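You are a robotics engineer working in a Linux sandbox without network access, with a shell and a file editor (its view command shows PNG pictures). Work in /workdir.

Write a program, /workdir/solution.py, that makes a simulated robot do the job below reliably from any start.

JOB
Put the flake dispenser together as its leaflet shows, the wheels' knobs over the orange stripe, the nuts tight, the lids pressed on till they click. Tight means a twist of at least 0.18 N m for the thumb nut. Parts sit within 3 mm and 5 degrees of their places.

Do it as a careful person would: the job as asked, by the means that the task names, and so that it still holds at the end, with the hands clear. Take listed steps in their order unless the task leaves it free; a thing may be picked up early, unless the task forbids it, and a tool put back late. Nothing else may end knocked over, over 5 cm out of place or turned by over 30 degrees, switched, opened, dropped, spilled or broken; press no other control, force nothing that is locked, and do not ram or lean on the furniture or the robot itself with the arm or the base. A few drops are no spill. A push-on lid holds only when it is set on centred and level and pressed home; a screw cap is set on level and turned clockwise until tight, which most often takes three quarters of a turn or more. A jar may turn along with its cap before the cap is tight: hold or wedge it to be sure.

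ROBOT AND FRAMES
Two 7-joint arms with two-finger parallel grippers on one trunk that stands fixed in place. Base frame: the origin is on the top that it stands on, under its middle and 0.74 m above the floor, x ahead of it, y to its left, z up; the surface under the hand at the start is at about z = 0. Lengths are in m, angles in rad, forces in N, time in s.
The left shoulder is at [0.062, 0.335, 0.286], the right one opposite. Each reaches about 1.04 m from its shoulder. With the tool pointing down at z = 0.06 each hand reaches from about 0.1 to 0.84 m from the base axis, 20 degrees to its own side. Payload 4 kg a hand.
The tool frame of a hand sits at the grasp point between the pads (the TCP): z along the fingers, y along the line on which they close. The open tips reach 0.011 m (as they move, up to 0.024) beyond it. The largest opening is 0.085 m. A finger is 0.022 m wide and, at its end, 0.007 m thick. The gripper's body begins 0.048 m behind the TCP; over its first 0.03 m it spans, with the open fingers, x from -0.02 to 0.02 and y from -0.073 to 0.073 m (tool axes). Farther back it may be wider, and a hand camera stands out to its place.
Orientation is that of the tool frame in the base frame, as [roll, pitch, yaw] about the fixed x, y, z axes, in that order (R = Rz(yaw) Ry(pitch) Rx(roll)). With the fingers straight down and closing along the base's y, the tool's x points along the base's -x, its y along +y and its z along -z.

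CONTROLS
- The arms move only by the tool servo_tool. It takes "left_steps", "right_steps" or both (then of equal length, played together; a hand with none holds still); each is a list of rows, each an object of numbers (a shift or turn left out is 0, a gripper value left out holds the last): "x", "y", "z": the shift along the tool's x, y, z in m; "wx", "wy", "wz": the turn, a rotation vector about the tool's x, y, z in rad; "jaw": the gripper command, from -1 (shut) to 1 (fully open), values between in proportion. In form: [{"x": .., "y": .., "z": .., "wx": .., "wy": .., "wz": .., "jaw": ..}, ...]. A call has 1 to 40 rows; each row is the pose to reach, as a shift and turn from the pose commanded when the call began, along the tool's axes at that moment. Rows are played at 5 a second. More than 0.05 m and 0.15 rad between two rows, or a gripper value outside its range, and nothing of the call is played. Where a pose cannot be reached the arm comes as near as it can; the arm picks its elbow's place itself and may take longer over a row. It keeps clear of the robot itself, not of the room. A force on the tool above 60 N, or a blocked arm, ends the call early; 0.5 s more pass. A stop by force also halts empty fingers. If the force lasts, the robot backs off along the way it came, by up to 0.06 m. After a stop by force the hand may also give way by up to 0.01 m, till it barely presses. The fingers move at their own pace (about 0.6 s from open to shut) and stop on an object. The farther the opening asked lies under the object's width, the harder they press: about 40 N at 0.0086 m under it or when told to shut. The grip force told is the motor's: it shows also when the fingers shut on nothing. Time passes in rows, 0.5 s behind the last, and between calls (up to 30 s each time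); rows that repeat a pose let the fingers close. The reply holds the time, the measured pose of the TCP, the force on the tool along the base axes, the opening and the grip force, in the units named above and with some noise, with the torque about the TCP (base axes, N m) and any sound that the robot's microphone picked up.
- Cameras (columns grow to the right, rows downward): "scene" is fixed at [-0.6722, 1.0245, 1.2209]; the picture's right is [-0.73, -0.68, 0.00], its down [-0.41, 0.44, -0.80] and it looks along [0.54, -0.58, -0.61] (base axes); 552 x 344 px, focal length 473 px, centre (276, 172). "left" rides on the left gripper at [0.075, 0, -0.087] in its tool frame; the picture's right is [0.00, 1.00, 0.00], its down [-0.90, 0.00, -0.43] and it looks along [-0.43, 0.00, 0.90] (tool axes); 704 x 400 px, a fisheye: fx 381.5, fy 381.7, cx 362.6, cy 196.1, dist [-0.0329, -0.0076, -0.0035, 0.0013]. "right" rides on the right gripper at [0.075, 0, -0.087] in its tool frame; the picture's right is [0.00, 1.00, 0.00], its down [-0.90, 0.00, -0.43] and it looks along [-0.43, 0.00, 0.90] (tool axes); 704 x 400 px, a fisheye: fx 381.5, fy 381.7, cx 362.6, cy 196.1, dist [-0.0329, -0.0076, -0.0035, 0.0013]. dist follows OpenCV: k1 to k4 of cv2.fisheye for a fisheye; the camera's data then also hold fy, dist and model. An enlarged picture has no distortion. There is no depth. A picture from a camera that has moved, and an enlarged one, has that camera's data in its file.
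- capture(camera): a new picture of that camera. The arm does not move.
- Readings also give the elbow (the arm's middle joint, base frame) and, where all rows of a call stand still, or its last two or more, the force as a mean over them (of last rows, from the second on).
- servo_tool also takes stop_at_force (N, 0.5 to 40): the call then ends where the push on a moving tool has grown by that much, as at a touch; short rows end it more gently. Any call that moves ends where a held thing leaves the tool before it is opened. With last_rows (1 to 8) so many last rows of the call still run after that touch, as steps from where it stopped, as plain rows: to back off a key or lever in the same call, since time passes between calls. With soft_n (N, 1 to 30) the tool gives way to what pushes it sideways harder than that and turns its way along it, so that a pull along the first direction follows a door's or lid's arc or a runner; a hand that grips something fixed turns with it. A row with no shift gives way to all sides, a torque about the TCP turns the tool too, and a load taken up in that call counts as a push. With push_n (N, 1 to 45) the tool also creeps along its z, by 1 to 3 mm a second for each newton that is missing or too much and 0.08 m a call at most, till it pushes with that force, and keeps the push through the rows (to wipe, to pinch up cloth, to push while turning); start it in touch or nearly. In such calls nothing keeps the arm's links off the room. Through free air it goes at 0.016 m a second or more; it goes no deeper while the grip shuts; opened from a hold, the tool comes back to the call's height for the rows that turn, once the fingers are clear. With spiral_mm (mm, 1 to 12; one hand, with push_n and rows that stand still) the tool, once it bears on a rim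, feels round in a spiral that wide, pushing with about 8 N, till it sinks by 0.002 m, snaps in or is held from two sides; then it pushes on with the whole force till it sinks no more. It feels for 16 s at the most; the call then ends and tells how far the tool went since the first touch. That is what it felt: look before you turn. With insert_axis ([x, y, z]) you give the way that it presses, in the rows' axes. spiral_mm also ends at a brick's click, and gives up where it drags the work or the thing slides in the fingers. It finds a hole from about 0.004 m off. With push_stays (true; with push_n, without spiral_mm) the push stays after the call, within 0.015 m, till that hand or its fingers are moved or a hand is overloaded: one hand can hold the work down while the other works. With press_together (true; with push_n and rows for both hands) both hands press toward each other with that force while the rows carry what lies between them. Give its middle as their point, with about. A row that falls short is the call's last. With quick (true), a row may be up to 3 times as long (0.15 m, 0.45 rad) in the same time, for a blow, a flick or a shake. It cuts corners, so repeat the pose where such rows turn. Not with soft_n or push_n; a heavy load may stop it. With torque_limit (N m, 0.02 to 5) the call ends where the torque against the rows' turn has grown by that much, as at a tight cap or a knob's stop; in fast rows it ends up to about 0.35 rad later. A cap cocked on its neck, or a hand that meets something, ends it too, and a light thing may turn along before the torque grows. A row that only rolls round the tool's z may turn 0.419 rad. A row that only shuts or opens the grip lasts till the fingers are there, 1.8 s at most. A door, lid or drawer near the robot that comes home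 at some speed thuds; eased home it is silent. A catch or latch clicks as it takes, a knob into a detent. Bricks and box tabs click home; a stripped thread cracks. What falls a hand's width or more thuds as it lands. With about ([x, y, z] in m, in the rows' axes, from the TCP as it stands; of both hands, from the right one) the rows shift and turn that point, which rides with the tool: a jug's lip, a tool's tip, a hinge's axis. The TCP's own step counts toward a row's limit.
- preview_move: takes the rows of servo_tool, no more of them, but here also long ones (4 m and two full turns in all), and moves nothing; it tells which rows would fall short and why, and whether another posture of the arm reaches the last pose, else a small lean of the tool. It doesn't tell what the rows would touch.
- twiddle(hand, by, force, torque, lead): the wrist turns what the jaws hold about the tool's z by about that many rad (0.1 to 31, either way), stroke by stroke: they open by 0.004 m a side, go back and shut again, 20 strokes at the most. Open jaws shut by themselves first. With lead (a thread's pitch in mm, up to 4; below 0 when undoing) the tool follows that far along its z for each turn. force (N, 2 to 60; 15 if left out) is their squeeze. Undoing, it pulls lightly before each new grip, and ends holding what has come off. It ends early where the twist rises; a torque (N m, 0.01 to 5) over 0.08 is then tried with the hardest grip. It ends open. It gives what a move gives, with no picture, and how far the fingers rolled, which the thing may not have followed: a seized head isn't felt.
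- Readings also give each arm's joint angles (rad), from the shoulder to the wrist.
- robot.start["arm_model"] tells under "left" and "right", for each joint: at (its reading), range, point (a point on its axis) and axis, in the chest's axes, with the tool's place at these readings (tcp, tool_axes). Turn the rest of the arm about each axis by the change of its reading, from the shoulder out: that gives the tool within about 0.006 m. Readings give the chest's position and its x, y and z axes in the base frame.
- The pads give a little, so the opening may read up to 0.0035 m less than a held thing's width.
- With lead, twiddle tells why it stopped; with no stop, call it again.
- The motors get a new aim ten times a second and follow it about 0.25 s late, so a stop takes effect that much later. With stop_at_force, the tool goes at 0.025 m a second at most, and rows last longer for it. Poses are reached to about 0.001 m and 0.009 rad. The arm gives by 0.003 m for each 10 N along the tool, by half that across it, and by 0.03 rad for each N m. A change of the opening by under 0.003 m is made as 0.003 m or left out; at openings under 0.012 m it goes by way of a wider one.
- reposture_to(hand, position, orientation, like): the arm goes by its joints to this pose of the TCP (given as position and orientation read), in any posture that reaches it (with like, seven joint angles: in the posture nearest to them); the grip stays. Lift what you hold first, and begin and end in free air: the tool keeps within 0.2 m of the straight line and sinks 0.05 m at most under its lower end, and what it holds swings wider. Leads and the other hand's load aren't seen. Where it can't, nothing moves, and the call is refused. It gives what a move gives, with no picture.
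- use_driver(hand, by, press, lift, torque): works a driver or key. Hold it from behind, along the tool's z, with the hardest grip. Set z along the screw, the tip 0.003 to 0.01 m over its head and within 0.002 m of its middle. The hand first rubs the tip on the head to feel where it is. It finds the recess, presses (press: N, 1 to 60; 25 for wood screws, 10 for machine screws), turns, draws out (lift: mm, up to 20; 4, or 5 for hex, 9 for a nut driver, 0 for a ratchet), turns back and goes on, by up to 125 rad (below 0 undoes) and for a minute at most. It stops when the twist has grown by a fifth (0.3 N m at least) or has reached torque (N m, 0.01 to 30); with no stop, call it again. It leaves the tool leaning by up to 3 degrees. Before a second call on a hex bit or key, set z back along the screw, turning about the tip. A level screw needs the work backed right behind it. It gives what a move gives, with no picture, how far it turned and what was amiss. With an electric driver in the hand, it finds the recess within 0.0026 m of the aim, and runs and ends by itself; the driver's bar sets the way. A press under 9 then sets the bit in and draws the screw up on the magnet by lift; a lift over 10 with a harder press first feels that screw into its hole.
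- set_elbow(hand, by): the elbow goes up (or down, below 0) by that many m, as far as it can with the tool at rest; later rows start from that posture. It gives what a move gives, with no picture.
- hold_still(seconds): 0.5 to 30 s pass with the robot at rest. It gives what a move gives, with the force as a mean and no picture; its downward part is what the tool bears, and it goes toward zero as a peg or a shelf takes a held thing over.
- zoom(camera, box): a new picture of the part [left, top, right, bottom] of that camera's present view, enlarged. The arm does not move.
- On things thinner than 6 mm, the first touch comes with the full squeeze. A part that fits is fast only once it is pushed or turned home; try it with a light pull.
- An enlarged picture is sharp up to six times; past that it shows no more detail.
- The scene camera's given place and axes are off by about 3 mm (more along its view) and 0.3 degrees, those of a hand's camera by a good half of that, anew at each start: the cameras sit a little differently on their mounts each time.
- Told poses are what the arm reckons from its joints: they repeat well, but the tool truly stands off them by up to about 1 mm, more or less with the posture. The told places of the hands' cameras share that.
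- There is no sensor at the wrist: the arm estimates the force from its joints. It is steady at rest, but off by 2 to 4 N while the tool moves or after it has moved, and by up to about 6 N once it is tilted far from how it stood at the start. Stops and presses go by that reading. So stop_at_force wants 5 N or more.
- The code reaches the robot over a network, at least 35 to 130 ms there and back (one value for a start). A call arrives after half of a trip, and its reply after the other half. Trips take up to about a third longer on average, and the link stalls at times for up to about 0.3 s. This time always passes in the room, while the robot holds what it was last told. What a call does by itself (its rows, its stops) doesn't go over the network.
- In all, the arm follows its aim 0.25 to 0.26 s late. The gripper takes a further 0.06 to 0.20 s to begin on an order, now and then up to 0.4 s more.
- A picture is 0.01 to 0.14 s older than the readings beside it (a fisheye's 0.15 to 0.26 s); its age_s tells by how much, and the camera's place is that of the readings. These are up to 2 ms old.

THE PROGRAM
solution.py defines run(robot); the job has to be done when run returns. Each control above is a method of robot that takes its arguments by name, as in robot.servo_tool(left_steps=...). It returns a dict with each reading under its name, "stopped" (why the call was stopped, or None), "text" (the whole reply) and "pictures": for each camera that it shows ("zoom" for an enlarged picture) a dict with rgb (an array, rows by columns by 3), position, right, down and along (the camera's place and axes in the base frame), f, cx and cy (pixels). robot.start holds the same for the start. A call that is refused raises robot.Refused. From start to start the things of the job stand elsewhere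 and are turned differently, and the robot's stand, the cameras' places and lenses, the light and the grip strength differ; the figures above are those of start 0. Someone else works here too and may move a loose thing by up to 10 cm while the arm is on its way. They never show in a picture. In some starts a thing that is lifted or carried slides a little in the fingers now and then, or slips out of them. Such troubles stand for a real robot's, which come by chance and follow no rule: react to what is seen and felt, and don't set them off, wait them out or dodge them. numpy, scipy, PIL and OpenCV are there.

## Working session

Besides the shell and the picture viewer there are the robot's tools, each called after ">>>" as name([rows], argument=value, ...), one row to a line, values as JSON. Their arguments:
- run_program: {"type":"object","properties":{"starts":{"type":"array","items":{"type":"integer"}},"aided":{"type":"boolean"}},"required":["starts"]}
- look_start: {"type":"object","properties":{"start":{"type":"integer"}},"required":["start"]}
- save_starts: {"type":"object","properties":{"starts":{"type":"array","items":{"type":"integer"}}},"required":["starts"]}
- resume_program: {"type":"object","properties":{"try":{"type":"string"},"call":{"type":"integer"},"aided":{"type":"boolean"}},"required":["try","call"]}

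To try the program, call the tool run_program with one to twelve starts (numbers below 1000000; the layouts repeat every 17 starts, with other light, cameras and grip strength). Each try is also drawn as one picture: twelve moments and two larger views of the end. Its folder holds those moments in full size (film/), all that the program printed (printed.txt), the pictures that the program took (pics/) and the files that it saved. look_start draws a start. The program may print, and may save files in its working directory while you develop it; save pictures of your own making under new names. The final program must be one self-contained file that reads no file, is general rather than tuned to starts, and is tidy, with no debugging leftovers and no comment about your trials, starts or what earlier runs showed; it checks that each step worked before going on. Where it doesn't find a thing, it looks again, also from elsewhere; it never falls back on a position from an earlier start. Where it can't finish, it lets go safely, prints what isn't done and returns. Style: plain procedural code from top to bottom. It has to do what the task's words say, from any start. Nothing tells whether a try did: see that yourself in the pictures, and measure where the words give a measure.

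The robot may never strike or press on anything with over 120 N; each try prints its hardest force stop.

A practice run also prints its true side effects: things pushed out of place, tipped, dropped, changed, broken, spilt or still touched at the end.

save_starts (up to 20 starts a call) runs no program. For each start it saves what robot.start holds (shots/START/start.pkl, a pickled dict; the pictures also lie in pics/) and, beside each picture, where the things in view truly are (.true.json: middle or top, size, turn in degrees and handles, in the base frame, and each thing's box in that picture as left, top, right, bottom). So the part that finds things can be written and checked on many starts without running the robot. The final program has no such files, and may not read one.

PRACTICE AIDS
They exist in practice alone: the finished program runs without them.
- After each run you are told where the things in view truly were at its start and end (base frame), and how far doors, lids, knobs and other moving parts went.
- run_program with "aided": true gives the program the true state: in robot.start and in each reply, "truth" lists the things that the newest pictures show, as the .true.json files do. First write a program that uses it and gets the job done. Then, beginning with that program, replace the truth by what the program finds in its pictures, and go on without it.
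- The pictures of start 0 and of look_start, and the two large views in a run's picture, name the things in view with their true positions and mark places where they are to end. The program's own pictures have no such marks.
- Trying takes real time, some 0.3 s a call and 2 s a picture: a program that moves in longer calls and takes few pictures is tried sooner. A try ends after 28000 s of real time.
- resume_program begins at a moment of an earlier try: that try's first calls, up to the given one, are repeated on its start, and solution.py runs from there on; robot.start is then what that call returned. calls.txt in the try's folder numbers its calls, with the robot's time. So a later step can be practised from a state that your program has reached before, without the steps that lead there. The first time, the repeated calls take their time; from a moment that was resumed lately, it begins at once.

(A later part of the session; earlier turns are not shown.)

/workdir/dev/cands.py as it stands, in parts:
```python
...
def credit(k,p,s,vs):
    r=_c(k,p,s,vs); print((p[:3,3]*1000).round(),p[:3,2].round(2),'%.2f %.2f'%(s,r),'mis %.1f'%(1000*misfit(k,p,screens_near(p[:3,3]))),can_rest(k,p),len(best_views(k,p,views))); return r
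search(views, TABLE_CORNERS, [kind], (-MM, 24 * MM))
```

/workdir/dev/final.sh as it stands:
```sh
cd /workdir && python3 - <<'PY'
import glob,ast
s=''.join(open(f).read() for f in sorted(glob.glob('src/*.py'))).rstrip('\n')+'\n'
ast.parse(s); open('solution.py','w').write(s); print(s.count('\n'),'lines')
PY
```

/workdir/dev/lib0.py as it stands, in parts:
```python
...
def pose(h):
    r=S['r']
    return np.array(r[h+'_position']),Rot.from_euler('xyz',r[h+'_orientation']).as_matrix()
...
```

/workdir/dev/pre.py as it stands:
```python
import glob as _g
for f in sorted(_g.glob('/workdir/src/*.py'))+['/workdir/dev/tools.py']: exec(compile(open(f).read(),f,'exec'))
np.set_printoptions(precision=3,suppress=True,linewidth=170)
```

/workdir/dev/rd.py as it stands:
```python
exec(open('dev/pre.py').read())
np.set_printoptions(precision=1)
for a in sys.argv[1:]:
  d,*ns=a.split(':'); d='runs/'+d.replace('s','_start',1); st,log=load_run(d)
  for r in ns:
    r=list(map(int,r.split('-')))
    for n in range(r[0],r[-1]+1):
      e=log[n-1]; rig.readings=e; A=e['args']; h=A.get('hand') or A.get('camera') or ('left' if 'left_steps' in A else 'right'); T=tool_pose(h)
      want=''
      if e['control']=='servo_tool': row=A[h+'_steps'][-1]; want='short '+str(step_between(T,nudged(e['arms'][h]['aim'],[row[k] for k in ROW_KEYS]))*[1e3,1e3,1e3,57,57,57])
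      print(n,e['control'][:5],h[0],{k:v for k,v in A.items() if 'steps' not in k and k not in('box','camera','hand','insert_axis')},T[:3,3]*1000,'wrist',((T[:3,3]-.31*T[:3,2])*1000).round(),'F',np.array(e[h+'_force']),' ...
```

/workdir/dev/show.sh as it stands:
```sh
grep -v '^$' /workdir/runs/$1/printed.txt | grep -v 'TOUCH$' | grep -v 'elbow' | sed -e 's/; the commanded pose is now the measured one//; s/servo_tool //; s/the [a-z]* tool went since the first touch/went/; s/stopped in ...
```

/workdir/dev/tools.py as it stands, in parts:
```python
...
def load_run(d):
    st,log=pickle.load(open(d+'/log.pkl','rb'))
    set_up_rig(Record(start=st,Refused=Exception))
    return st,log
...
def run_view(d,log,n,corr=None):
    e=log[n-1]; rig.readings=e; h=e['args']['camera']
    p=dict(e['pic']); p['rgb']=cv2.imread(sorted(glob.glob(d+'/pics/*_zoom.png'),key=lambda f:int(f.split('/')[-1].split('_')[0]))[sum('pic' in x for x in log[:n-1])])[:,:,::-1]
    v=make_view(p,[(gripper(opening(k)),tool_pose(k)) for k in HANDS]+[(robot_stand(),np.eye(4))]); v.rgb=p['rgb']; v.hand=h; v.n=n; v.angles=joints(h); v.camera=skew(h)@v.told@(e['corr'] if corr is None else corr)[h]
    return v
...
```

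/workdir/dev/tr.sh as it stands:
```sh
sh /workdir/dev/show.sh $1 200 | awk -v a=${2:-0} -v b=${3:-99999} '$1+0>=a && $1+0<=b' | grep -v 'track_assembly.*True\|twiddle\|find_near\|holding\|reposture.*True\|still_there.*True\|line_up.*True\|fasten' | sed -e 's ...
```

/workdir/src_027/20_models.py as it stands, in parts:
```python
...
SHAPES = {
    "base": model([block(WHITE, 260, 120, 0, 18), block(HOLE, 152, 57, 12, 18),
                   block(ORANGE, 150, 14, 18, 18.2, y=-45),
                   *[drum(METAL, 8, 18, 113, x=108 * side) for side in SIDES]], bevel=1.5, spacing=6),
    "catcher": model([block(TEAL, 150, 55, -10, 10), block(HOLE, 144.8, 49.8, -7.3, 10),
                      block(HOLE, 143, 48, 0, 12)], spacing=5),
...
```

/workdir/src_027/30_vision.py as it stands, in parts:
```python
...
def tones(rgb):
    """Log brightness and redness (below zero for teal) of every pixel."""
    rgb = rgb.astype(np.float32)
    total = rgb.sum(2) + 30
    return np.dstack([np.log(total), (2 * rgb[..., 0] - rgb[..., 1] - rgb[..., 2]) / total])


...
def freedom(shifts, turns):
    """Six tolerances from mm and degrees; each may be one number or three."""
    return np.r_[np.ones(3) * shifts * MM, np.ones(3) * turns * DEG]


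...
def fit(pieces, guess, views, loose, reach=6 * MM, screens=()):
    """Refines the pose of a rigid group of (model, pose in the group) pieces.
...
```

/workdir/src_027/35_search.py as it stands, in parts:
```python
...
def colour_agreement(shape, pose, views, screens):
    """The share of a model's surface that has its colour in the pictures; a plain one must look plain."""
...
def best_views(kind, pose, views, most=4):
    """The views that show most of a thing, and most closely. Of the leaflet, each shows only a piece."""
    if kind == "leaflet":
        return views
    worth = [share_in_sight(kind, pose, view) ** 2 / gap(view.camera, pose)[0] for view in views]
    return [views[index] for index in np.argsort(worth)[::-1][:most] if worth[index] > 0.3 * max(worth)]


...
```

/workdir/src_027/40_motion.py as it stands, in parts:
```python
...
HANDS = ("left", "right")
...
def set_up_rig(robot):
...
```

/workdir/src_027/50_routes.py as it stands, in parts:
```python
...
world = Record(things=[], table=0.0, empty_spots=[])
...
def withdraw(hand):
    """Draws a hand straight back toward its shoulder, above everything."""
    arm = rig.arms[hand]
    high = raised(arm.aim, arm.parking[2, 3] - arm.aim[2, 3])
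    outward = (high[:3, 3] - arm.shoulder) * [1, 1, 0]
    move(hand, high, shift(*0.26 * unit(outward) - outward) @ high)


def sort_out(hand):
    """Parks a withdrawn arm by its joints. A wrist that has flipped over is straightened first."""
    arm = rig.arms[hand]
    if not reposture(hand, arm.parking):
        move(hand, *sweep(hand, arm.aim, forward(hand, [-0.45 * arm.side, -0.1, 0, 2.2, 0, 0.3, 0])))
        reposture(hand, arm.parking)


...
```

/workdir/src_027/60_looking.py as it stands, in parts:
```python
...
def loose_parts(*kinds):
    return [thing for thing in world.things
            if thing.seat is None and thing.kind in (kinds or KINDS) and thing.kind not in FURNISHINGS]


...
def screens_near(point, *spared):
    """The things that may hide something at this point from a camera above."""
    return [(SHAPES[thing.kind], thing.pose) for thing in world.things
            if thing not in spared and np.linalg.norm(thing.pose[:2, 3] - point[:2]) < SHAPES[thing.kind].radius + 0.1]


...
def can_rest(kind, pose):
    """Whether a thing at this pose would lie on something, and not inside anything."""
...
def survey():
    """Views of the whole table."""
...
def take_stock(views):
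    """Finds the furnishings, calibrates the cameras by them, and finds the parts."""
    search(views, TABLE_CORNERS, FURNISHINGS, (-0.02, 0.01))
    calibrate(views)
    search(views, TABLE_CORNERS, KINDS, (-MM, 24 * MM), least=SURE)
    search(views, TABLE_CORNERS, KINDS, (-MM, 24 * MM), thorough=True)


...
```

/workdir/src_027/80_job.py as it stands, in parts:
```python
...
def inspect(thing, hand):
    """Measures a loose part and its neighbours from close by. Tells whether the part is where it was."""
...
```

>>> run_program(starts=[5108,5109,5110,5111,5112,5113,5114,5115])

```text
start 5108: the program ran to its end; ended at 1916 s after 686 calls; force stops 0; side effects: none; picture: runs/032_start5108/film.png
truly, at the start (base frame, m): dispenser base middle [0.281, -0.021, 0.05], turned 178.0 degrees; crumb catcher middle [0.319, 0.278, 0.011], turned -77.0 degrees; bridge plate middle [0.428, 0.263, 0.019], turned -87.0 degrees; pillar middle [0.364, 0.42, 0.028], turned -18.0 degrees; chute middle [0.302, -0.264, 0.038], turned -93.0 degrees; paddle wheel middle [0.214, -0.278, 0.018], turned -93.0 degrees; hopper middle [0.392, -0.269, 0.051], turned -93.0 degrees; pillar middle [0.259, 0.158, 0.036], turned -87.0 degrees; chute middle [0.291, -0.443, 0.038], turned -93.0 degrees; paddle wheel middle [0.205, -0.418, 0.018], turned -93.0 degrees; hopper middle [0.199, -0.499, 0.044], turned -144.0 degrees; thumb nut middle [0.334, 0.139, 0.009], turned -69.0 degrees; hopper lid middle [0.297, -0.353, 0.018], turned -93.0 degrees; thumb nut middle [0.255, 0.22, 0.009], turned -87.0 degrees; hopper lid middle [0.386, -0.359, 0.018], turned -93.0 degrees; dispenser leaflet middle [0.586, -0.098, 0.125], turned -94.0 degrees
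truly, at the end (base frame, m): dispenser base middle [0.279, -0.021, 0.05], turned 179.0 degrees; crumb catcher middle [0.278, -0.021, 0.015], turned 179.0 degrees; bridge plate middle [0.279, -0.021, 0.085], turned -1.0 degrees; pillar middle [0.171, -0.019, 0.046], turned -99.0 degrees; chute middle [0.324, -0.023, 0.106], turned -2.0 degrees; paddle wheel middle [0.235, -0.013, 0.111], turned 179.0 degrees; hopper middle [0.235, -0.02, 0.179], turned -1.0 degrees; pillar middle [0.387, -0.024, 0.046], turned -105.0 degrees; chute middle [0.235, -0.02, 0.106], turned -1.0 degrees; paddle wheel middle [0.324, -0.016, 0.111], turned 178.0 degrees; hopper middle [0.324, -0.023, 0.179], turned -2.0 degrees; thumb nut middle [0.171, -0.019, 0.097], turned -52.0 degrees; hopper lid middle [0.324, -0.023, 0.233], turned 178.0 degrees; thumb nut middle [0.387, -0.024, 0.097], turned -119.0 degrees; hopper lid middle [0.235, -0.02, 0.233], turned 0.0 degrees; hopper board middle [0.296, -0.353, 0.007], turned -93.0 degrees

start 5109: the program ran to its end; ended at 1824 s after 656 calls; force stops 0; side effects: none; picture: runs/032_start5109/film.png
truly, at the start (base frame, m): dispenser base middle [0.296, 0.043, 0.048], turned -134.0 degrees; crumb catcher middle [0.333, 0.328, 0.009], turned -82.0 degrees; bridge plate middle [0.422, 0.341, 0.017], turned -82.0 degrees; pillar middle [0.26, 0.439, 0.034], turned -79.0 degrees; chute middle [0.31, -0.285, 0.034], turned 29.0 degrees; paddle wheel middle [0.294, -0.214, 0.017], turned -83.0 degrees; hopper middle [0.467, -0.174, 0.049], turned -83.0 degrees; pillar middle [0.271, 0.357, 0.034], turned 17.0 degrees; chute middle [0.399, -0.363, 0.036], turned -83.0 degrees; paddle wheel middle [0.31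, -0.353, 0.017], turned -83.0 degrees; hopper middle [0.576, -0.446, 0.021], turned -53.0 degrees; thumb nut middle [0.308, 0.498, -0.001], turned -70.0 degrees; hopper lid middle [0.316, -0.429, 0.01], turned 94.0 degrees; thumb nut middle [0.274, 0.302, 0.007], turned -40.0 degrees; hopper lid middle [0.478, -0.263, 0.016], turned -83.0 degrees; dispenser leaflet middle [0.62, 0.076, 0.124], turned -85.0 degrees
truly, at the end (base frame, m): dispenser base middle [0.295, 0.044, 0.048], turned -134.0 degrees; crumb catcher middle [0.295, 0.044, 0.013], turned -134.0 degrees; bridge plate middle [0.295, 0.044, 0.083], turned -134.0 degrees; pillar middle [0.219, -0.033, 0.044], turned -35.0 degrees; chute middle [0.263, 0.012, 0.104], turned 46.0 degrees; paddle wheel middle [0.322, 0.081, 0.109], turned -134.0 degrees; hopper middle [0.327, 0.076, 0.177], turned -44.0 degrees; pillar middle [0.37, 0.121, 0.044], turned 92.0 degrees; chute middle [0.327, 0.076, 0.104], turned 46.0 degrees; paddle wheel middle [0.258, 0.017, 0.109], turned -134.0 degrees; hopper middle [0.263, 0.012, 0.177], turned -45.0 degrees; thumb nut middle [0.371, 0.121, 0.095], turned -153.0 degrees; hopper lid middle [0.263, 0.012, 0.231], turned -135.0 degrees; thumb nut middle [0.22, -0.033, 0.095], turned -63.0 degrees; hopper lid middle [0.327, 0.076, 0.231], turned -44.0 degrees; pillar board middle [0.338, 0.328, 0.002], turned -82.0 degrees

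start 5110: the program ran to its end; ended at 2011 s after 717 calls; force stops 0; side effects: none; picture: runs/032_start5110/film.png
truly, at the start (base frame, m): dispenser base middle [0.332, -0.028, 0.05], turned -20.0 degrees; crumb catcher middle [0.328, 0.28, 0.011], turned -84.0 degrees; bridge plate middle [0.417, 0.289, 0.019], turned -84.0 degrees; pillar middle [0.307, 0.386, 0.036], turned -17.0 degrees; chute middle [0.307, -0.298, 0.038], turned -94.0 degrees; paddle wheel middle [0.219, -0.311, 0.019], turned -94.0 degrees; hopper middle [0.397, -0.304, 0.051], turned -94.0 degrees; pillar middle [0.499, 0.157, 0.028], turned -87.0 degrees; chute middle [0.294, -0.477, 0.038], turned -94.0 degrees; paddle wheel middle [0.216, -0.394, 0.019], turned 41.0 degrees; hopper middle [0.383, -0.484, 0.051], turned -94.0 degrees; thumb nut middle [0.375, 0.159, 0.009], turned 94.0 degrees; hopper lid middle [0.3, -0.388, 0.018], turned -94.0 degrees; thumb nut middle [0.322, 0.143, 0.006], turned -141.0 degrees; hopper lid middle [0.39, -0.394, 0.018], turned -94.0 degrees; dispenser leaflet middle [0.589, -0.144, 0.126], turned -100.0 degrees
truly, at the end (base frame, m): dispenser base middle [0.333, -0.028, 0.05], turned -21.0 degrees; crumb catcher middle [0.333, -0.028, 0.015], turned 159.0 degrees; bridge plate middle [0.333, -0.028, 0.085], turned -21.0 degrees; pillar middle [0.434, -0.067, 0.046], turned -75.0 degrees; chute middle [0.375, -0.044, 0.106], turned -21.0 degrees; paddle wheel middle [0.373, -0.051, 0.111], turned -21.0 degrees; hopper middle [0.292, -0.012, 0.179], turned -20.0 degrees; pillar middle [0.232, 0.01, 0.046], turned -118.0 degrees; chute middle [0.292, -0.012, 0.106], turned -20.0 degrees; paddle wheel middle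 [0.29, -0.017, 0.111], turned -20.0 degrees; hopper middle [0.375, -0.045, 0.179], turned -21.0 degrees; thumb nut middle [0.232, 0.01, 0.097], turned 55.0 degrees; hopper lid middle [0.375, -0.045, 0.233], turned 69.0 degrees; thumb nut middle [0.434, -0.067, 0.097], turned -54.0 degrees; hopper lid middle [0.292, -0.012, 0.233], turned -20.0 degrees; hopper board middle [0.3, -0.388, 0.007], turned -94.0 degrees
A nut has slipped out of the fingers and will be fetched again.
A nut has slipped out of the fingers and will be fetched again.

start 5111: the program ran to its end; ended at 2009 s after 702 calls; force stops 0; side effects: none; picture: runs/032_start5111/film.png
truly, at the start (base frame, m): dispenser base middle [0.236, 0.13, 0.056], turned -2.0 degrees; crumb catcher middle [0.289, 0.379, 0.017], turned -87.0 degrees; bridge plate middle [0.379, 0.384, 0.025], turned -87.0 degrees; pillar middle [0.204, 0.516, 0.034], turned -123.0 degrees; chute middle [0.323, -0.162, 0.044], turned -87.0 degrees; paddle wheel middle [0.237, -0.187, 0.024], turned -87.0 degrees; hopper middle [0.413, -0.157, 0.057], turned -87.0 degrees; pillar middle [0.266, 0.259, 0.042], turned 154.0 degrees; chute middle [0.333, -0.342, 0.044], turned -87.0 degrees; paddle wheel middle [0.261, -0.397, 0.022], turned -11.0 degrees; hopper middle [0.427, -0.46, 0.028], turned 94.0 degrees; thumb nut middle [0.276, 0.492, 0.015], turned 123.0 degrees; hopper lid middle [0.328, -0.252, 0.024], turned -87.0 degrees; thumb nut middle [0.324, 0.24, 0.008], turned -72.0 degrees; hopper lid middle [0.418, -0.247, 0.024], turned -87.0 degrees; dispenser leaflet middle [0.564, 0.164, 0.131], turned -86.0 degrees
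truly, at the end (base frame, m): dispenser base middle [0.235, 0.133, 0.056], turned -3.0 degrees; crumb catcher middle [0.235, 0.134, 0.021], turned 177.0 degrees; bridge plate middle [0.234, 0.134, 0.09], turned 177.0 degrees; pillar middle [0.343, 0.128, 0.051], turned -54.0 degrees; chute middle [0.279, 0.132, 0.111], turned -3.0 degrees; paddle wheel middle [0.189, 0.129, 0.116], turned -2.0 degrees; hopper middle [0.189, 0.137, 0.184], turned -2.0 degrees; pillar middle [0.127, 0.139, 0.051], turned 138.0 degrees; chute middle [0.189, 0.136, 0.111], turned -2.0 degrees; paddle wheel middle [0.278, 0.124, 0.116], turned -3.0 degrees; hopper middle [0.279, 0.132, 0.184], turned 177.0 degrees; thumb nut middle [0.127, 0.139, 0.102], turned 134.0 degrees; hopper lid middle [0.279, 0.132, 0.239], turned -3.0 degrees; thumb nut middle [0.343, 0.128, 0.102], turned 177.0 degrees; hopper lid middle [0.189, 0.137, 0.239], turned -2.0 degrees; pillar board middle [0.294, 0.379, 0.01], turned -87.0 degrees

start 5112: the program ran to its end; ended at 1979 s after 715 calls; force stops 0; side effects: none; picture: runs/032_start5112/film.png
truly, at the start (base frame, m): dispenser base middle [0.213, 0.049, 0.054], turned -6.0 degrees; crumb catcher middle [0.288, 0.381, 0.015], turned -88.0 degrees; bridge plate middle [0.378, 0.384, 0.023], turned -88.0 degrees; pillar middle [0.187, 0.231, 0.032], turned 3.0 degrees; chute middle [0.187, -0.082, 0.023], turned -163.0 degrees; paddle wheel middle [0.199, -0.213, 0.023], turned -83.0 degrees; hopper middle [0.372, -0.171, 0.055], turned -83.0 degrees; pillar middle [0.21, 0.386, 0.04], turned 172.0 degrees; chute middle [0.306, -0.361, 0.042], turned -83.0 degrees; paddle wheel middle [0.222, -0.401, 0.023],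 turned 100.0 degrees; hopper middle [0.395, -0.349, 0.055], turned -83.0 degrees; thumb nut middle [0.265, 0.505, 0.013], turned -107.0 degrees; hopper lid middle [0.295, -0.271, 0.022], turned -83.0 degrees; thumb nut middle [0.235, 0.322, 0.013], turned 7.0 degrees; hopper lid middle [0.384, -0.26, 0.022], turned -83.0 degrees; dispenser leaflet middle [0.548, 0.065, 0.13], turned -88.0 degrees
truly, at the end (base frame, m): dispenser base middle [0.214, 0.048, 0.054], turned -6.0 degrees; crumb catcher middle [0.214, 0.048, 0.019], turned 174.0 degrees; bridge plate middle [0.215, 0.048, 0.089], turned 174.0 degrees; pillar middle [0.106, 0.06, 0.05], turned 111.0 degrees; chute middle [0.26, 0.042, 0.11], turned -6.0 degrees; paddle wheel middle [0.259, 0.034, 0.115], turned -6.0 degrees; hopper middle [0.26, 0.042, 0.183], turned -6.0 degrees; pillar middle [0.322, 0.037, 0.05], turned -158.0 degrees; chute middle [0.17, 0.053, 0.11], turned -7.0 degrees; paddle wheel middle [0.17, 0.046, 0.115], turned -7.0 degrees; hopper middle [0.171, 0.053, 0.183], turned -7.0 degrees; thumb nut middle [0.321, 0.037, 0.101], turned -40.0 degrees; hopper lid middle [0.26, 0.042, 0.238], turned -96.0 degrees; thumb nut middle [0.107, 0.06, 0.101], turned -37.0 degrees; hopper lid middle [0.171, 0.054, 0.239], turned -7.0 degrees; pillar board middle [0.293, 0.381, 0.008], turned -88.0 degrees

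start 5113: the program ran to its end; ended at 1795 s after 645 calls; force stops 0; side effects: none; picture: runs/032_start5113/film.png
truly, at the start (base frame, m): dispenser base middle [0.38, -0.004, 0.05], turned -91.0 degrees; crumb catcher middle [0.302, 0.325, 0.011], turned -84.0 degrees; bridge plate middle [0.392, 0.335, 0.019], turned -84.0 degrees; pillar middle [0.207, 0.41, 0.036], turned -84.0 degrees; chute middle [0.251, -0.169, 0.019], turned 23.0 degrees; paddle wheel middle [0.284, -0.293, 0.019], turned -79.0 degrees; hopper middle [0.453, -0.238, 0.051], turned -79.0 degrees; pillar middle [0.251, 0.193, 0.036], turned -40.0 degrees; chute middle [0.4, -0.432, 0.038], turned -79.0 degrees; paddle wheel middle [0.324, -0.374, 0.019], turned -173.0 degrees; hopper middle [0.489, -0.415, 0.051], turned -79.0 degrees; thumb nut middle [0.31, 0.164, 0.001], turned -168.0 degrees; hopper lid middle [0.383, -0.344, 0.018], turned -79.0 degrees; thumb nut middle [0.245, 0.316, 0.009], turned -75.0 degrees; hopper lid middle [0.471, -0.327, 0.018], turned -79.0 degrees; hopper board middle [0.383, -0.344, 0.007], turned -79.0 degrees
truly, at the end (base frame, m): dispenser base middle [0.376, -0.002, 0.05], turned -91.0 degrees; crumb catcher middle [0.377, -0.001, 0.015], turned -91.0 degrees; bridge plate middle [0.376, -0.003, 0.085], turned -91.0 degrees; pillar middle [0.374, -0.11, 0.046], turned -53.0 degrees; chute middle [0.376, -0.047, 0.106], turned 89.0 degrees; paddle wheel middle [0.37, 0.042, 0.111], turned -91.0 degrees; hopper middle [0.378, 0.042, 0.179], turned -1.0 degrees; pillar middle [0.379, 0.106, 0.046], turned -52.0 degrees; chute middle [0.378, 0.042, 0.106], turned -91.0 degrees; paddle wheel middle [0.368, -0.047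, 0.111], turned -91.0 degrees; hopper middle [0.376, -0.048, 0.179], turned -91.0 degrees; thumb nut middle [0.379, 0.106, 0.097], turned -173.0 degrees; hopper lid middle [0.376, -0.048, 0.233], turned -91.0 degrees; thumb nut middle [0.374, -0.11, 0.097], turned -150.0 degrees; hopper lid middle [0.378, 0.042, 0.233], turned -1.0 degrees; pillar board middle [0.307, 0.325, 0.004], turned -84.0 degrees

start 5114: the program ran to its end; ended at 2618 s after 883 calls; force stops 0; side effects: none; picture: runs/032_start5114/film.png
truly, at the start (base frame, m): dispenser base middle [0.278, -0.034, 0.053], turned -119.0 degrees; crumb catcher middle [0.302, 0.298, 0.014], turned -83.0 degrees; bridge plate middle [0.392, 0.309, 0.022], turned -83.0 degrees; pillar middle [0.207, 0.382, 0.039], turned -83.0 degrees; chute middle [0.371, -0.24, 0.041], turned -83.0 degrees; paddle wheel middle [0.287, -0.27, 0.022], turned -83.0 degrees; hopper middle [0.46, -0.229, 0.054], turned -83.0 degrees; pillar middle [0.448, 0.305, 0.031], turned -132.0 degrees; chute middle [0.392, -0.418, 0.041], turned -83.0 degrees; paddle wheel middle [0.321, -0.345, 0.022], turned -172.0 degrees; hopper middle [0.485, -0.529, 0.026], turned 97.0 degrees; thumb nut middle [0.232, 0.431, 0.006], turned 172.0 degrees; hopper lid middle [0.381, -0.329, 0.021], turned -83.0 degrees; thumb nut middle [0.253, 0.187, 0.012], turned 16.0 degrees; hopper lid middle [0.471, -0.318, 0.021], turned -83.0 degrees; hopper board middle [0.381, -0.329, 0.01], turned -83.0 degrees
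truly, at the end (base frame, m): dispenser base middle [0.279, -0.035, 0.053], turned -119.0 degrees; crumb catcher middle [0.279, -0.036, 0.018], turned -119.0 degrees; bridge plate middle [0.279, -0.035, 0.088], turned -119.0 degrees; pillar middle [0.226, -0.129, 0.049], turned -83.0 degrees; chute middle [0.257, -0.075, 0.109], turned -119.0 degrees; paddle wheel middle [0.295, 0.007, 0.114], turned -119.0 degrees; hopper middle [0.302, 0.004, 0.182], turned -30.0 degrees; pillar middle [0.332, 0.059, 0.049], turned -176.0 degrees; chute middle [0.302, 0.004, 0.109], turned 61.0 degrees; paddle wheel middle [0.252, -0.072, 0.114], turned -119.0 degrees; hopper middle [0.257, -0.075, 0.182], turned 151.0 degrees; thumb nut middle [0.226, -0.129, 0.1], turned -133.0 degrees; hopper lid middle [0.257, -0.075, 0.236], turned -29.0 degrees; thumb nut middle [0.332, 0.059, 0.1], turned 33.0 degrees; hopper lid middle [0.302, 0.004, 0.236], turned -30.0 degrees; pillar board middle [0.307, 0.299, 0.007], turned -83.0 degrees

start 5115: the program ran to its end; ended at 1952 s after 688 calls; force stops 0; side effects: none; picture: runs/032_start5115/film.png
truly, at the start (base frame, m): dispenser base middle [0.362, 0.001, 0.057], turned 6.0 degrees; crumb catcher middle [0.38, 0.292, 0.018], turned -92.0 degrees; bridge plate middle [0.47, 0.289, 0.026], turned -92.0 degrees; pillar middle [0.256, 0.468, 0.01], turned -171.0 degrees; chute middle [0.302, -0.212, 0.043], turned 89.0 degrees; paddle wheel middle [0.28, -0.267, 0.025], turned -92.0 degrees; hopper middle [0.457, -0.253, 0.058], turned -92.0 degrees; pillar middle [0.306, 0.151, 0.035], turned 126.0 degrees; chute middle [0.361, -0.43, 0.045], turned -92.0 degrees; paddle wheel middle [0.275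, -0.407, 0.025], turned -92.0 degrees; hopper middle [0.544, -0.521, 0.029], turned -134.0 degrees; thumb nut middle [0.302, 0.347, 0.016], turned -161.0 degrees; hopper lid middle [0.295, -0.334, 0.022], turned -93.0 degrees; thumb nut middle [0.318, 0.215, 0.016], turned 156.0 degrees; hopper lid middle [0.454, -0.343, 0.025], turned -92.0 degrees; dispenser leaflet middle [0.647, -0.028, 0.132], turned -93.0 degrees
truly, at the end (base frame, m): dispenser base middle [0.364, 0.001, 0.057], turned 6.0 degrees; crumb catcher middle [0.363, 0.0, 0.022], turned 6.0 degrees; bridge plate middle [0.364, 0.0, 0.091], turned 6.0 degrees; pillar middle [0.256, -0.01, 0.052], turned 73.0 degrees; chute middle [0.32, -0.005, 0.112], turned 6.0 degrees; paddle wheel middle [0.41, -0.003, 0.117], turned 6.0 degrees; hopper middle [0.41, 0.005, 0.185], turned -84.0 degrees; pillar middle [0.471, 0.012, 0.052], turned 142.0 degrees; chute middle [0.409, 0.005, 0.112], turned 6.0 degrees; paddle wheel middle [0.321, -0.013, 0.117], turned 6.0 degrees; hopper middle [0.32, -0.006, 0.185], turned 96.0 degrees; thumb nut middle [0.256, -0.01, 0.103], turned 178.0 degrees; hopper lid middle [0.32, -0.006, 0.24], turned -84.0 degrees; thumb nut middle [0.471, 0.012, 0.103], turned 112.0 degrees; hopper lid middle [0.41, 0.005, 0.24], turned -84.0 degrees; hopper board middle [0.364, -0.34, 0.014], turned -92.0 degrees
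```

```bash
cd /workdir; tail -112 runs/032_start5112/calls.txt | awk '{printf "%s:%s%s ", $1, $2, substr($4,1,3)}'; echo; echo; sh dev/tr.sh 030_start284 610 720 | grep -v set_elbow | grep 'lid\|snap\|lower\|press' | cut -c1-150; python3 dev/rd.py 030s284:706-718 | cut -c1-130
```

```text
604:1757.3ser 605:1758.9ser 606:1759.0zoo 607:1760.8ser 608:1762.6ser 609:1766.0ser 610:1766.0zoo 611:1770.1ser 612:1770.1zoo 613:1773.9ser 614:1774.0zoo 615:1781.9ser 616:1784.2ser 617:1784.2zoo 618:1789.3ser 619:1790.0ser 620:1790.0zoo 621:1794.3ser 622:1794.3zoo 623:1797.1ser 624:1801.3ser 625:1801.3zoo 626:1805.7ser 627:1807.1ser 628:1808.6ser 629:1809.6ser 630:1814.7ser 631:1816.0ser 632:1816.1zoo 633:1817.3set 634:1819.0ser 635:1819.0zoo 636:1822.6ser 637:1822.8zoo 638:1826.7ser 639:1827.7ser 640:1828.8ser 641:1829.8ser 642:1831.0ser 643:1831.7ser 644:1832.9ser 645:1832.9zoo 646:1834.8ser 647:1836.6ser 648:1840.4ser 649:1840.5zoo 650:1844.1ser 651:1844.1zoo 652:1847.5ser 653:1847.6zoo 654:1851.5set 655:1854.1ser 656:1854.2zoo 657:1856.7ser 658:1857.8ser 659:1859.0ser 660:1860.0ser 661:1865.3ser 662:1870.3ser 663:1871.4ser 664:1876.5ser 665:1881.4ser 666:1885.8ser 667:1886.0zoo 668:1891.0ser 669:1891.8ser 670:1891.8zoo 671:1896.0ser 672:1896.1zoo 673:1898.8ser 674:1903.2ser 675:1903.3zoo 676:1907.7ser 677:1909.0ser 678:1910.6ser 679:1911.7ser 680:1916.8ser 681:1917.7ser 682:1917.8zoo 683:1919.5ser 684:1919.5zoo 685:1923.3ser 686:1923.3zoo 687:1927.4ser 688:1928.4ser 689:1929.5ser 690:1930.5ser 691:1931.6ser 692:1932.4ser 693:1933.5ser 694:1933.5zoo 695:1935.4ser 696:1937.4ser 697:1942.0ser 698:1942.0zoo 699:1943.7set 700:1947.3ser 701:1947.4zoo 702:1950.8ser 703:1950.8zoo 704:1956.8ser 705:1956.9zoo 706:1959.3ser 707:1960.4ser 708:1961.6ser 709:1963.8ser 710:1965.9ser 711:1966.9ser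 712:1967.6ser 713:1972.7ser 714:1976.2ser 715:1978.8rep 

 610 1802 lower right [0.3 0.3 2. -0. -0.1 0.1] 
 627 1839 inspect lid@[384 -260 16] right -> True [-0.1 0.1 -0.1 -0. -0. 0.1] tilt 0 
 634 1856 pick lid@[384 -260 16] plan(right c5 t0/0 w22/42) -> True w 22.0 
 648 1878 dip_in right lid-45 -> True [0.3 0.4 4. -0. -0.4 -0. ] 
 649 1879 lower right [0.3 0.2 -1. -0. -0.3 -0. ] 
 650 1879 sink right lid-45 -> True [0.2 0.1 -1.1 -0.1 -0.2 0. ] 
 658 1894 look_at_seat right lid-45 -> lid@[169 53 232] [0.4 0.5 -0.6 -0.2 -0.3 -0. ] sc 0.86/0.86 cpu4
 665 1909 # heard: snap
 666 1910 press_home lid@[169 53 232] -> True 
 677 1941 inspect lid@[294 -271 16] left -> True [0.4 -0.1 0. 0. 0. 0. ] tilt 0 
 684 1956 pick lid@[295 -271 16] plan(left c5 t0/0 w22/42) -> True w 22.0 
 697 1977 dip_in left lid+45 -> True [-0.1 0.7 3.8 -0.2 -0.2 -0.1] 
 698 1978 lower left [-0.1 0.6 0.4 -0.2 -0.2 -0.1] 
 699 1978 sink left lid+45 -> True [-0.1 0.3 0.4 -0. -0.2 -0.1] 
 708 1995 look_at_seat left lid+45 -> lid@[259 42 232] [-0. -0.5 1. 0.3 -0.1 -0.2] sc 0.89/0.89 cpu3
 715 2010 # heard: snap
 717 2012 press_home lid@[259 43 231] -> True 
706 zoom l {} [260.3  41.9 313.3] wrist [262.  42. 623.] F [ 1.4 -1.4 -0.5] w31.6  [ 0.8  0.1 -0.2  1.7  0.   1.3  0.1]
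707 servo l {} [284.9 118.5 304.1] wrist [237. 201. 599.] F [ 1.6 -0.6  0.5] w31.6 short [ 0.1  0.5  0.4 -0.   0.2 -0.2] [ 0.6 -0.
708 zoom l {} [284.9 118.5 304.1] wrist [237. 201. 599.] F [ 1.6 -0.6  0.5] w31.6  [ 0.6 -0.2 -0.   2.1 -0.2  1.   0.5]
709 servo l {} [258.4  41.5 289.6] wrist [257.  41. 600.] F [ 1.3 -1.2  1. ] w31.6 short [-0.7 -1.2 -0.2 -0.2 -0.1  0.1] [ 0.8  0.
710 zoom l {} [258.4  41.5 289.6] wrist [257.  41. 600.] F [ 1.3 -1.2  1. ] w31.6  [ 0.8  0.1 -0.2  1.8  0.   1.2  0. ]
711 servo l {} [259.2  42.9 290.2] wrist [260.  42. 600.] F [ 1.8 -1.7  0. ] w0.0 short [0.2 0.6 0.8 0.1 0.2 0.1] [ 0.8  0.1 -0.2 
712 servo l {'stop_at_force': 10} [259.2  42.8 275.2] wrist [260.  42. 585.] F [ 1.9 -0.9 -0.1] w0.0 short [ 0.1  0.5 -0.2  0.1  0
713 servo l {'stop_at_force': 6} [259.1  42.7 269.7] wrist [260.  42. 580.] F [ 1.1 -2.3  1.4] w0.0 short [0.1 0.4 8.3 0.1 0.2 0.1
714 servo l {'push_n': 15} [259.5  42.2 269.4] wrist [258.  43. 579.] F [ 0.8 -0.1 15.5] w0.0 short [-0.6  0.  -0.2 -0.2 -0.4  0. 
715 servo l {'push_n': 25} [259.6  41.9 268.6] wrist [259.  42. 579.] F [-0.7  2.1 25.1] w0.0 short [-0.3 -0.1 -0.7 -0.   0.1 -0. 
716 servo l {} [259.   43.4 278.5] wrist [259.  44. 588.] F [ 1.2 -0.3  0.1] w0.0 short [  0.7   0.7 -10.9   0.1  -0.    0.2] [ 0.
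717 servo l {} [258.1  42.6 289.5] wrist [259.  43. 599.] F [ 0.8 -0.2 -0.4] w0.0 short [ 0.5 -0.5  0.1  0.1  0.1 -0.3] [ 0.7  0.1
718 servo l {} [347.6 390.  287.7] wrist [347. 391. 598.] F [ 1.9 -1.4  1.8] w0.0 short [-0.1  0.   0.4  0.1 -0.1  0.2] [ 0.1 -0. 
```

```bash
cd /workdir && grep -n 'twiddle\|reposture' runs/032_start5114/calls.txt | cut -d: -f2 | tr '\n' ';'; echo; grep -n 'twiddle\|reposture' runs/030_start286/calls.txt | cut -d: -f2 | tr '\n' ';'; cat dev/sheet.py
```

```text
2 7.0 s reposture_to;4 19.2 s reposture_to;102 262.8 s reposture_to;148 367.4 s reposture_to;182 454.5 s reposture_to;224 545.0 s reposture_to;263 684.9 s twiddle;264 756.0 s twiddle;265 793.8 s twiddle;291 905.8 s reposture_to;304 948.2 s reposture_to;315 1001.1 s reposture_to;534 1651.0 s reposture_to;541 1727.2 s twiddle;542 1790.9 s twiddle;543 1843.1 s twiddle;626 2045.6 s reposture_to;663 2139.0 s reposture_to;702 2235.8 s reposture_to;883 2617.9 s reposture_to;
2 7.6 s reposture_to;4 21.6 s reposture_to;102 262.7 s reposture_to;147 365.7 s reposture_to;181 452.5 s reposture_to;224 546.8 s reposture_to;264 689.0 s twiddle;265 760.9 s twiddle;266 798.9 s twiddle;278 830.6 s reposture_to;318 916.4 s reposture_to;325 992.3 s twiddle;326 1056.7 s twiddle;327 1109.2 s twiddle;407 1300.2 s reposture_to;444 1392.1 s reposture_to;483 1487.9 s reposture_to;661 1857.8 s reposture_to;# python3 dev/sheet.py cols width 018s207:a-b[:n...]  (call numbers; runs without a log)
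import sys,glob,cv2,numpy as np
ims=[]
for a in sys.argv[3:]:
    d,*rs=a.split(':'); d='/workdir/runs/'+d.replace('s','_start',1)
    calls=[int(l.split()[0]) for l in open(d+'/calls.txt') if 'zoom' in l]
    pics=sorted(glob.glob(d+'/pics/*_zoom.png'),key=lambda f:int(f.split('/')[-1].split('_')[0]))
    for r in rs:
        lo,hi=(list(map(int,r.split('-')))*2)[:2]
        for n,f in zip(calls,pics):
            if lo<=n<=hi:
                im=cv2.resize(cv2.imread(f),(int(sys.argv[2]),)*2,interpolation=cv2.INTER_AREA); cv2.putText(im,str(n),(3,16),0,.55,(0,0,255),2); ims.append(im)
c=int(sys.argv[1])
while len(ims)%c: ims.append(ims[0]*0)
cv2.imwrite('/workdir/v/a.png',np.vstack([np.hstack(ims[r:r+c]) for r in range(0,len(ims),c)])); print(len(ims))
```

```bash
cd /workdir && python3 dev/sheet.py 10 160 032s5114:266-520
```

```text
90
```

View /workdir/v/a.png

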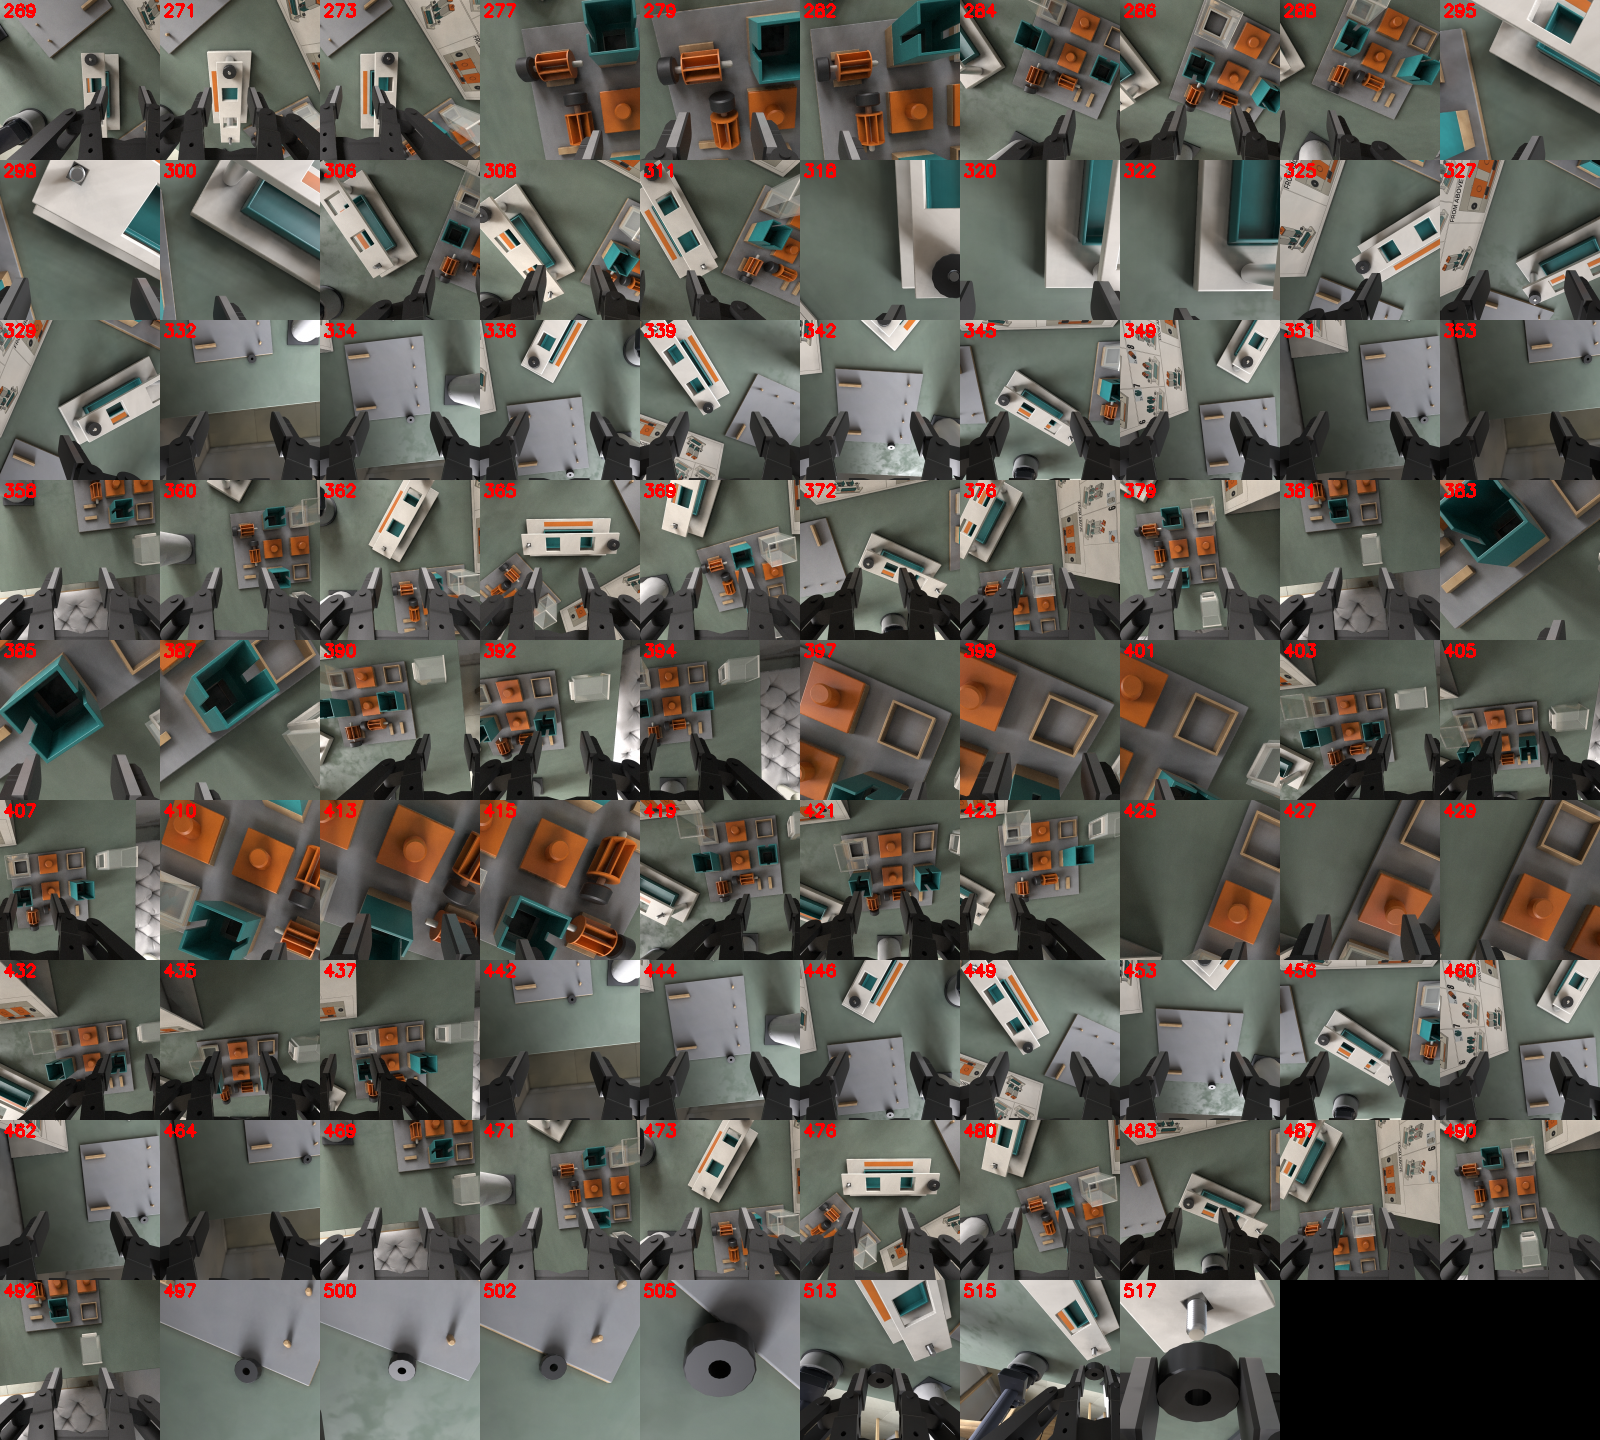

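```bash
cd /workdir; cat dev/stock.py; cat dev/build.sh; cat > /tmp/surv.py <<'E'
def run(robot):
    set_up_rig(robot)
    for hand in HANDS:
        withdraw(hand)
        sort_out(hand)
    take_stock(survey())
    for n in range(6):
        bad=[t for t in loose_parts('nut') if min(np.linalg.norm(t.pose[:2,3]-p) for p in([.232,.431],[.253,.187]))>.02]
        if bad: inspect(bad[0],None)
E
sh dev/build.sh /tmp/surv.py
```

```text
# python3 dev/stock.py 024s221 ... : replays the first survey and compares with what the run found
exec(open('dev/pre.py').read())
_c=credit; HID=[]
def credit(k,p,s,vs):
    r=_c(k,p,s,vs); rows.append((r,k,p)); HID.append((likelihood(k,p,s,screens_near(p[:3,3]))-r,p)); return r
for a in sys.argv[1:]:
    d='runs/'+a.replace('s','_start',1); st,log=load_run(d); world.things=[]; world.table=0; rows=[]
    n0=next(n for n,e in enumerate(log) if e['things'])
    views=[run_view(d,log,n+1) for n,e in enumerate(log[:n0]) if 'pic' in e]; t=time.time(); take_stock(views); out=[]
    for x in world.things:
        dd=min([gap(x.pose,p)[0] for k,p,_ in log[n0]['things'] if k==x.kind]+[1]); c=max([r for r,k,p in rows if k==x.kind and gap(p,x.pose)[0]<.02]+[0])
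        h=min([h for h,p in HID if gap(p,x.pose)[0]<.02 and gap(p,x.pose)[1]<.1]+[9])
        if h>0 or dd>(.015 if x.kind=='leaflet' else .002) or c<.5: out.append('%s%s c%.2f d%.0f h%.2f'%(x.kind,(x.pose[:3,3]*1000).round().astype(int),c,dd*1000,h))
    print(a,out,[k for k in KINDS if missing(k)],round(time.time()-t),flush=True)
cd /workdir && cat src/*.py $@ dev/hook.py > solution.py && python3 -c "import ast;ast.parse(open('solution.py').read())" && wc -l solution.py
2207 solution.py
```

>>> run_program(starts=[5114])

```text
start 5114: the program ran to its end; ended at 405 s after 129 calls; force stops 0; side effects: none; picture: runs/033_start5114/film.png
truly, at the start (base frame, m): dispenser base middle [0.278, -0.034, 0.053], turned -119.0 degrees; crumb catcher middle [0.302, 0.298, 0.014], turned -83.0 degrees; bridge plate middle [0.392, 0.309, 0.022], turned -83.0 degrees; pillar middle [0.207, 0.382, 0.039], turned -83.0 degrees; chute middle [0.371, -0.24, 0.041], turned -83.0 degrees; paddle wheel middle [0.287, -0.27, 0.022], turned -83.0 degrees; hopper middle [0.46, -0.229, 0.054], turned -83.0 degrees; pillar middle [0.448, 0.305, 0.031], turned -132.0 degrees; chute middle [0.392, -0.418, 0.041], turned -83.0 degrees; paddle wheel middle [0.321, -0.345, 0.022], turned -172.0 degrees; hopper middle [0.485, -0.529, 0.026], turned 97.0 degrees; thumb nut middle [0.232, 0.431, 0.006], turned 172.0 degrees; hopper lid middle [0.381, -0.329, 0.021], turned -83.0 degrees; thumb nut middle [0.253, 0.187, 0.012], turned 16.0 degrees; hopper lid middle [0.471, -0.318, 0.021], turned -83.0 degrees; hopper board middle [0.381, -0.329, 0.01], turned -83.0 degrees
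truly, at the end (base frame, m): dispenser base middle [0.278, -0.034, 0.053], turned -119.0 degrees; crumb catcher middle [0.302, 0.298, 0.014], turned -83.0 degrees; bridge plate middle [0.392, 0.309, 0.022], turned -83.0 degrees; pillar middle [0.207, 0.382, 0.039], turned -83.0 degrees; chute middle [0.371, -0.24, 0.041], turned -83.0 degrees; paddle wheel middle [0.287, -0.27, 0.022], turned -83.0 degrees; hopper middle [0.46, -0.229, 0.054], turned -83.0 degrees; pillar middle [0.448, 0.305, 0.031], turned -132.0 degrees; chute middle [0.392, -0.418, 0.041], turned -83.0 degrees; paddle wheel middle [0.321, -0.345, 0.022], turned -172.0 degrees; hopper middle [0.485, -0.529, 0.026], turned 97.0 degrees; thumb nut middle [0.232, 0.431, 0.006], turned 172.0 degrees; hopper lid middle [0.381, -0.329, 0.021], turned -83.0 degrees; thumb nut middle [0.253, 0.187, 0.012], turned 16.0 degrees; hopper lid middle [0.471, -0.318, 0.021], turned -83.0 degrees; pillar board middle [0.307, 0.299, 0.007], turned -83.0 degrees
```

```bash
cd /workdir && sh dev/final.sh; grep -v '^$' runs/033_start5114/printed.txt | grep 'search\|give_up' | cut -c1-260; cat > /tmp/n.py <<'E'
exec(open('dev/pre.py').read())
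_c=credit; rows=[]
def credit(k,p,s,vs):
    r=_c(k,p,s,vs)
    if k=='nut':
        bv=best_views(k,p,vs); sc=screens_near(p[:3,3])
        rows.append((r,s,(p[:3,3]*1000).round(),round(np.degrees(np.arccos(p[2,2]))),can_rest(k,p),[(round(fit([(SHAPES[k],np.eye(4))],p,[v],freedom(1,1),0,sc)[1],2),round(colour_agreement(SHAPES[k],p,[v],sc),2)) for v in bv]))
    return r
_s=search
def search(*a,**k):
    rows.clear(); _s(*a,**k); print('search',k)
    seen=[]
    for r in sorted(rows,key=lambda r:-r[0]):
        if all(np.linalg.norm(r[2]-q)>10 for q in seen) and (len(seen)<4 or abs(r[2][1]-431)<10):
            seen.append(r[2]); print('  %.2f %.2f'%r[:2],*r[2:5],str(r[5]).replace('np.float64','').replace('np.float32','').replace('(','').replace(')),',';').replace(')',''))
d='runs/033_start5114'; st,log=load_run(d); world.things=[]; world.table=0
n0=next(n for n,e in enumerate(log) if e['things'])
views=[run_view(d,log,n+1) for n,e in enumerate(log[:n0]) if 'pic' in e]; take_stock(views)
E
python3 /tmp/n.py
```

```text
2123 lines
  58  129 search  -> None [base@[279 -34  -8],leaflet@[608  -1 129],hopper board@[ 382 -328   -7],pillar board@[307 297  -1]] cpu21
  58  129 search  -> None [catcher@[302 299  13],plate@[391 309  22],chute@[ 392 -419   42],chute@[ 371 -240   42],lid@[ 382 -330   21],lid@[ 471 -320   21],wheel@[ 321 -347   23],wheel@[ 288 -270   24],nut@[253 186  15],nut@[ 309 -297   28],hopper@[ 460 -229 
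  58  129 search  -> None [] 
  69  191  give_up nut@[ 309 -297   28] -> None  
  79  219   search  -> None [nut@[ 293 -150   11]] cpu18
  87  256  give_up nut@[ 293 -150   11] -> None  
  95  279   search  -> None [nut@[390  11   4]] cpu17
 101  310  give_up nut@[390  11   4] -> None  
 108  324   search  -> None [nut@[406 176  16]] cpu17
 115  358  give_up nut@[406 176  16] -> None  
 129  405   search  -> None [nut@[259 172   1]] cpu18
search {}
search {'least': 0.45}
  0.75 0.80 [253. 186.  15.] 0 True [0.76, 1.0; 0.73, 1.0; 0.86, 1.0; 0.78, 0.98]
  0.48 0.48 [ 309. -297.   28.] 90 True [0.43, 1.0; 0.43, 1.0; 0.48, 0.98; 0.54, 1.0]
  0.36 0.41 [235. 423.   0.] 180 True [0.44, 0.8; 0.48, 0.62; 0.47, 0.79; 0.57, 0.72]
  0.35 0.33 [ 336. -397.   10.] 180 True [0.34, 1.0; 0.26, 0.89; 0.38, 1.0; 0.33, 0.94]
search {'thorough': True}
```

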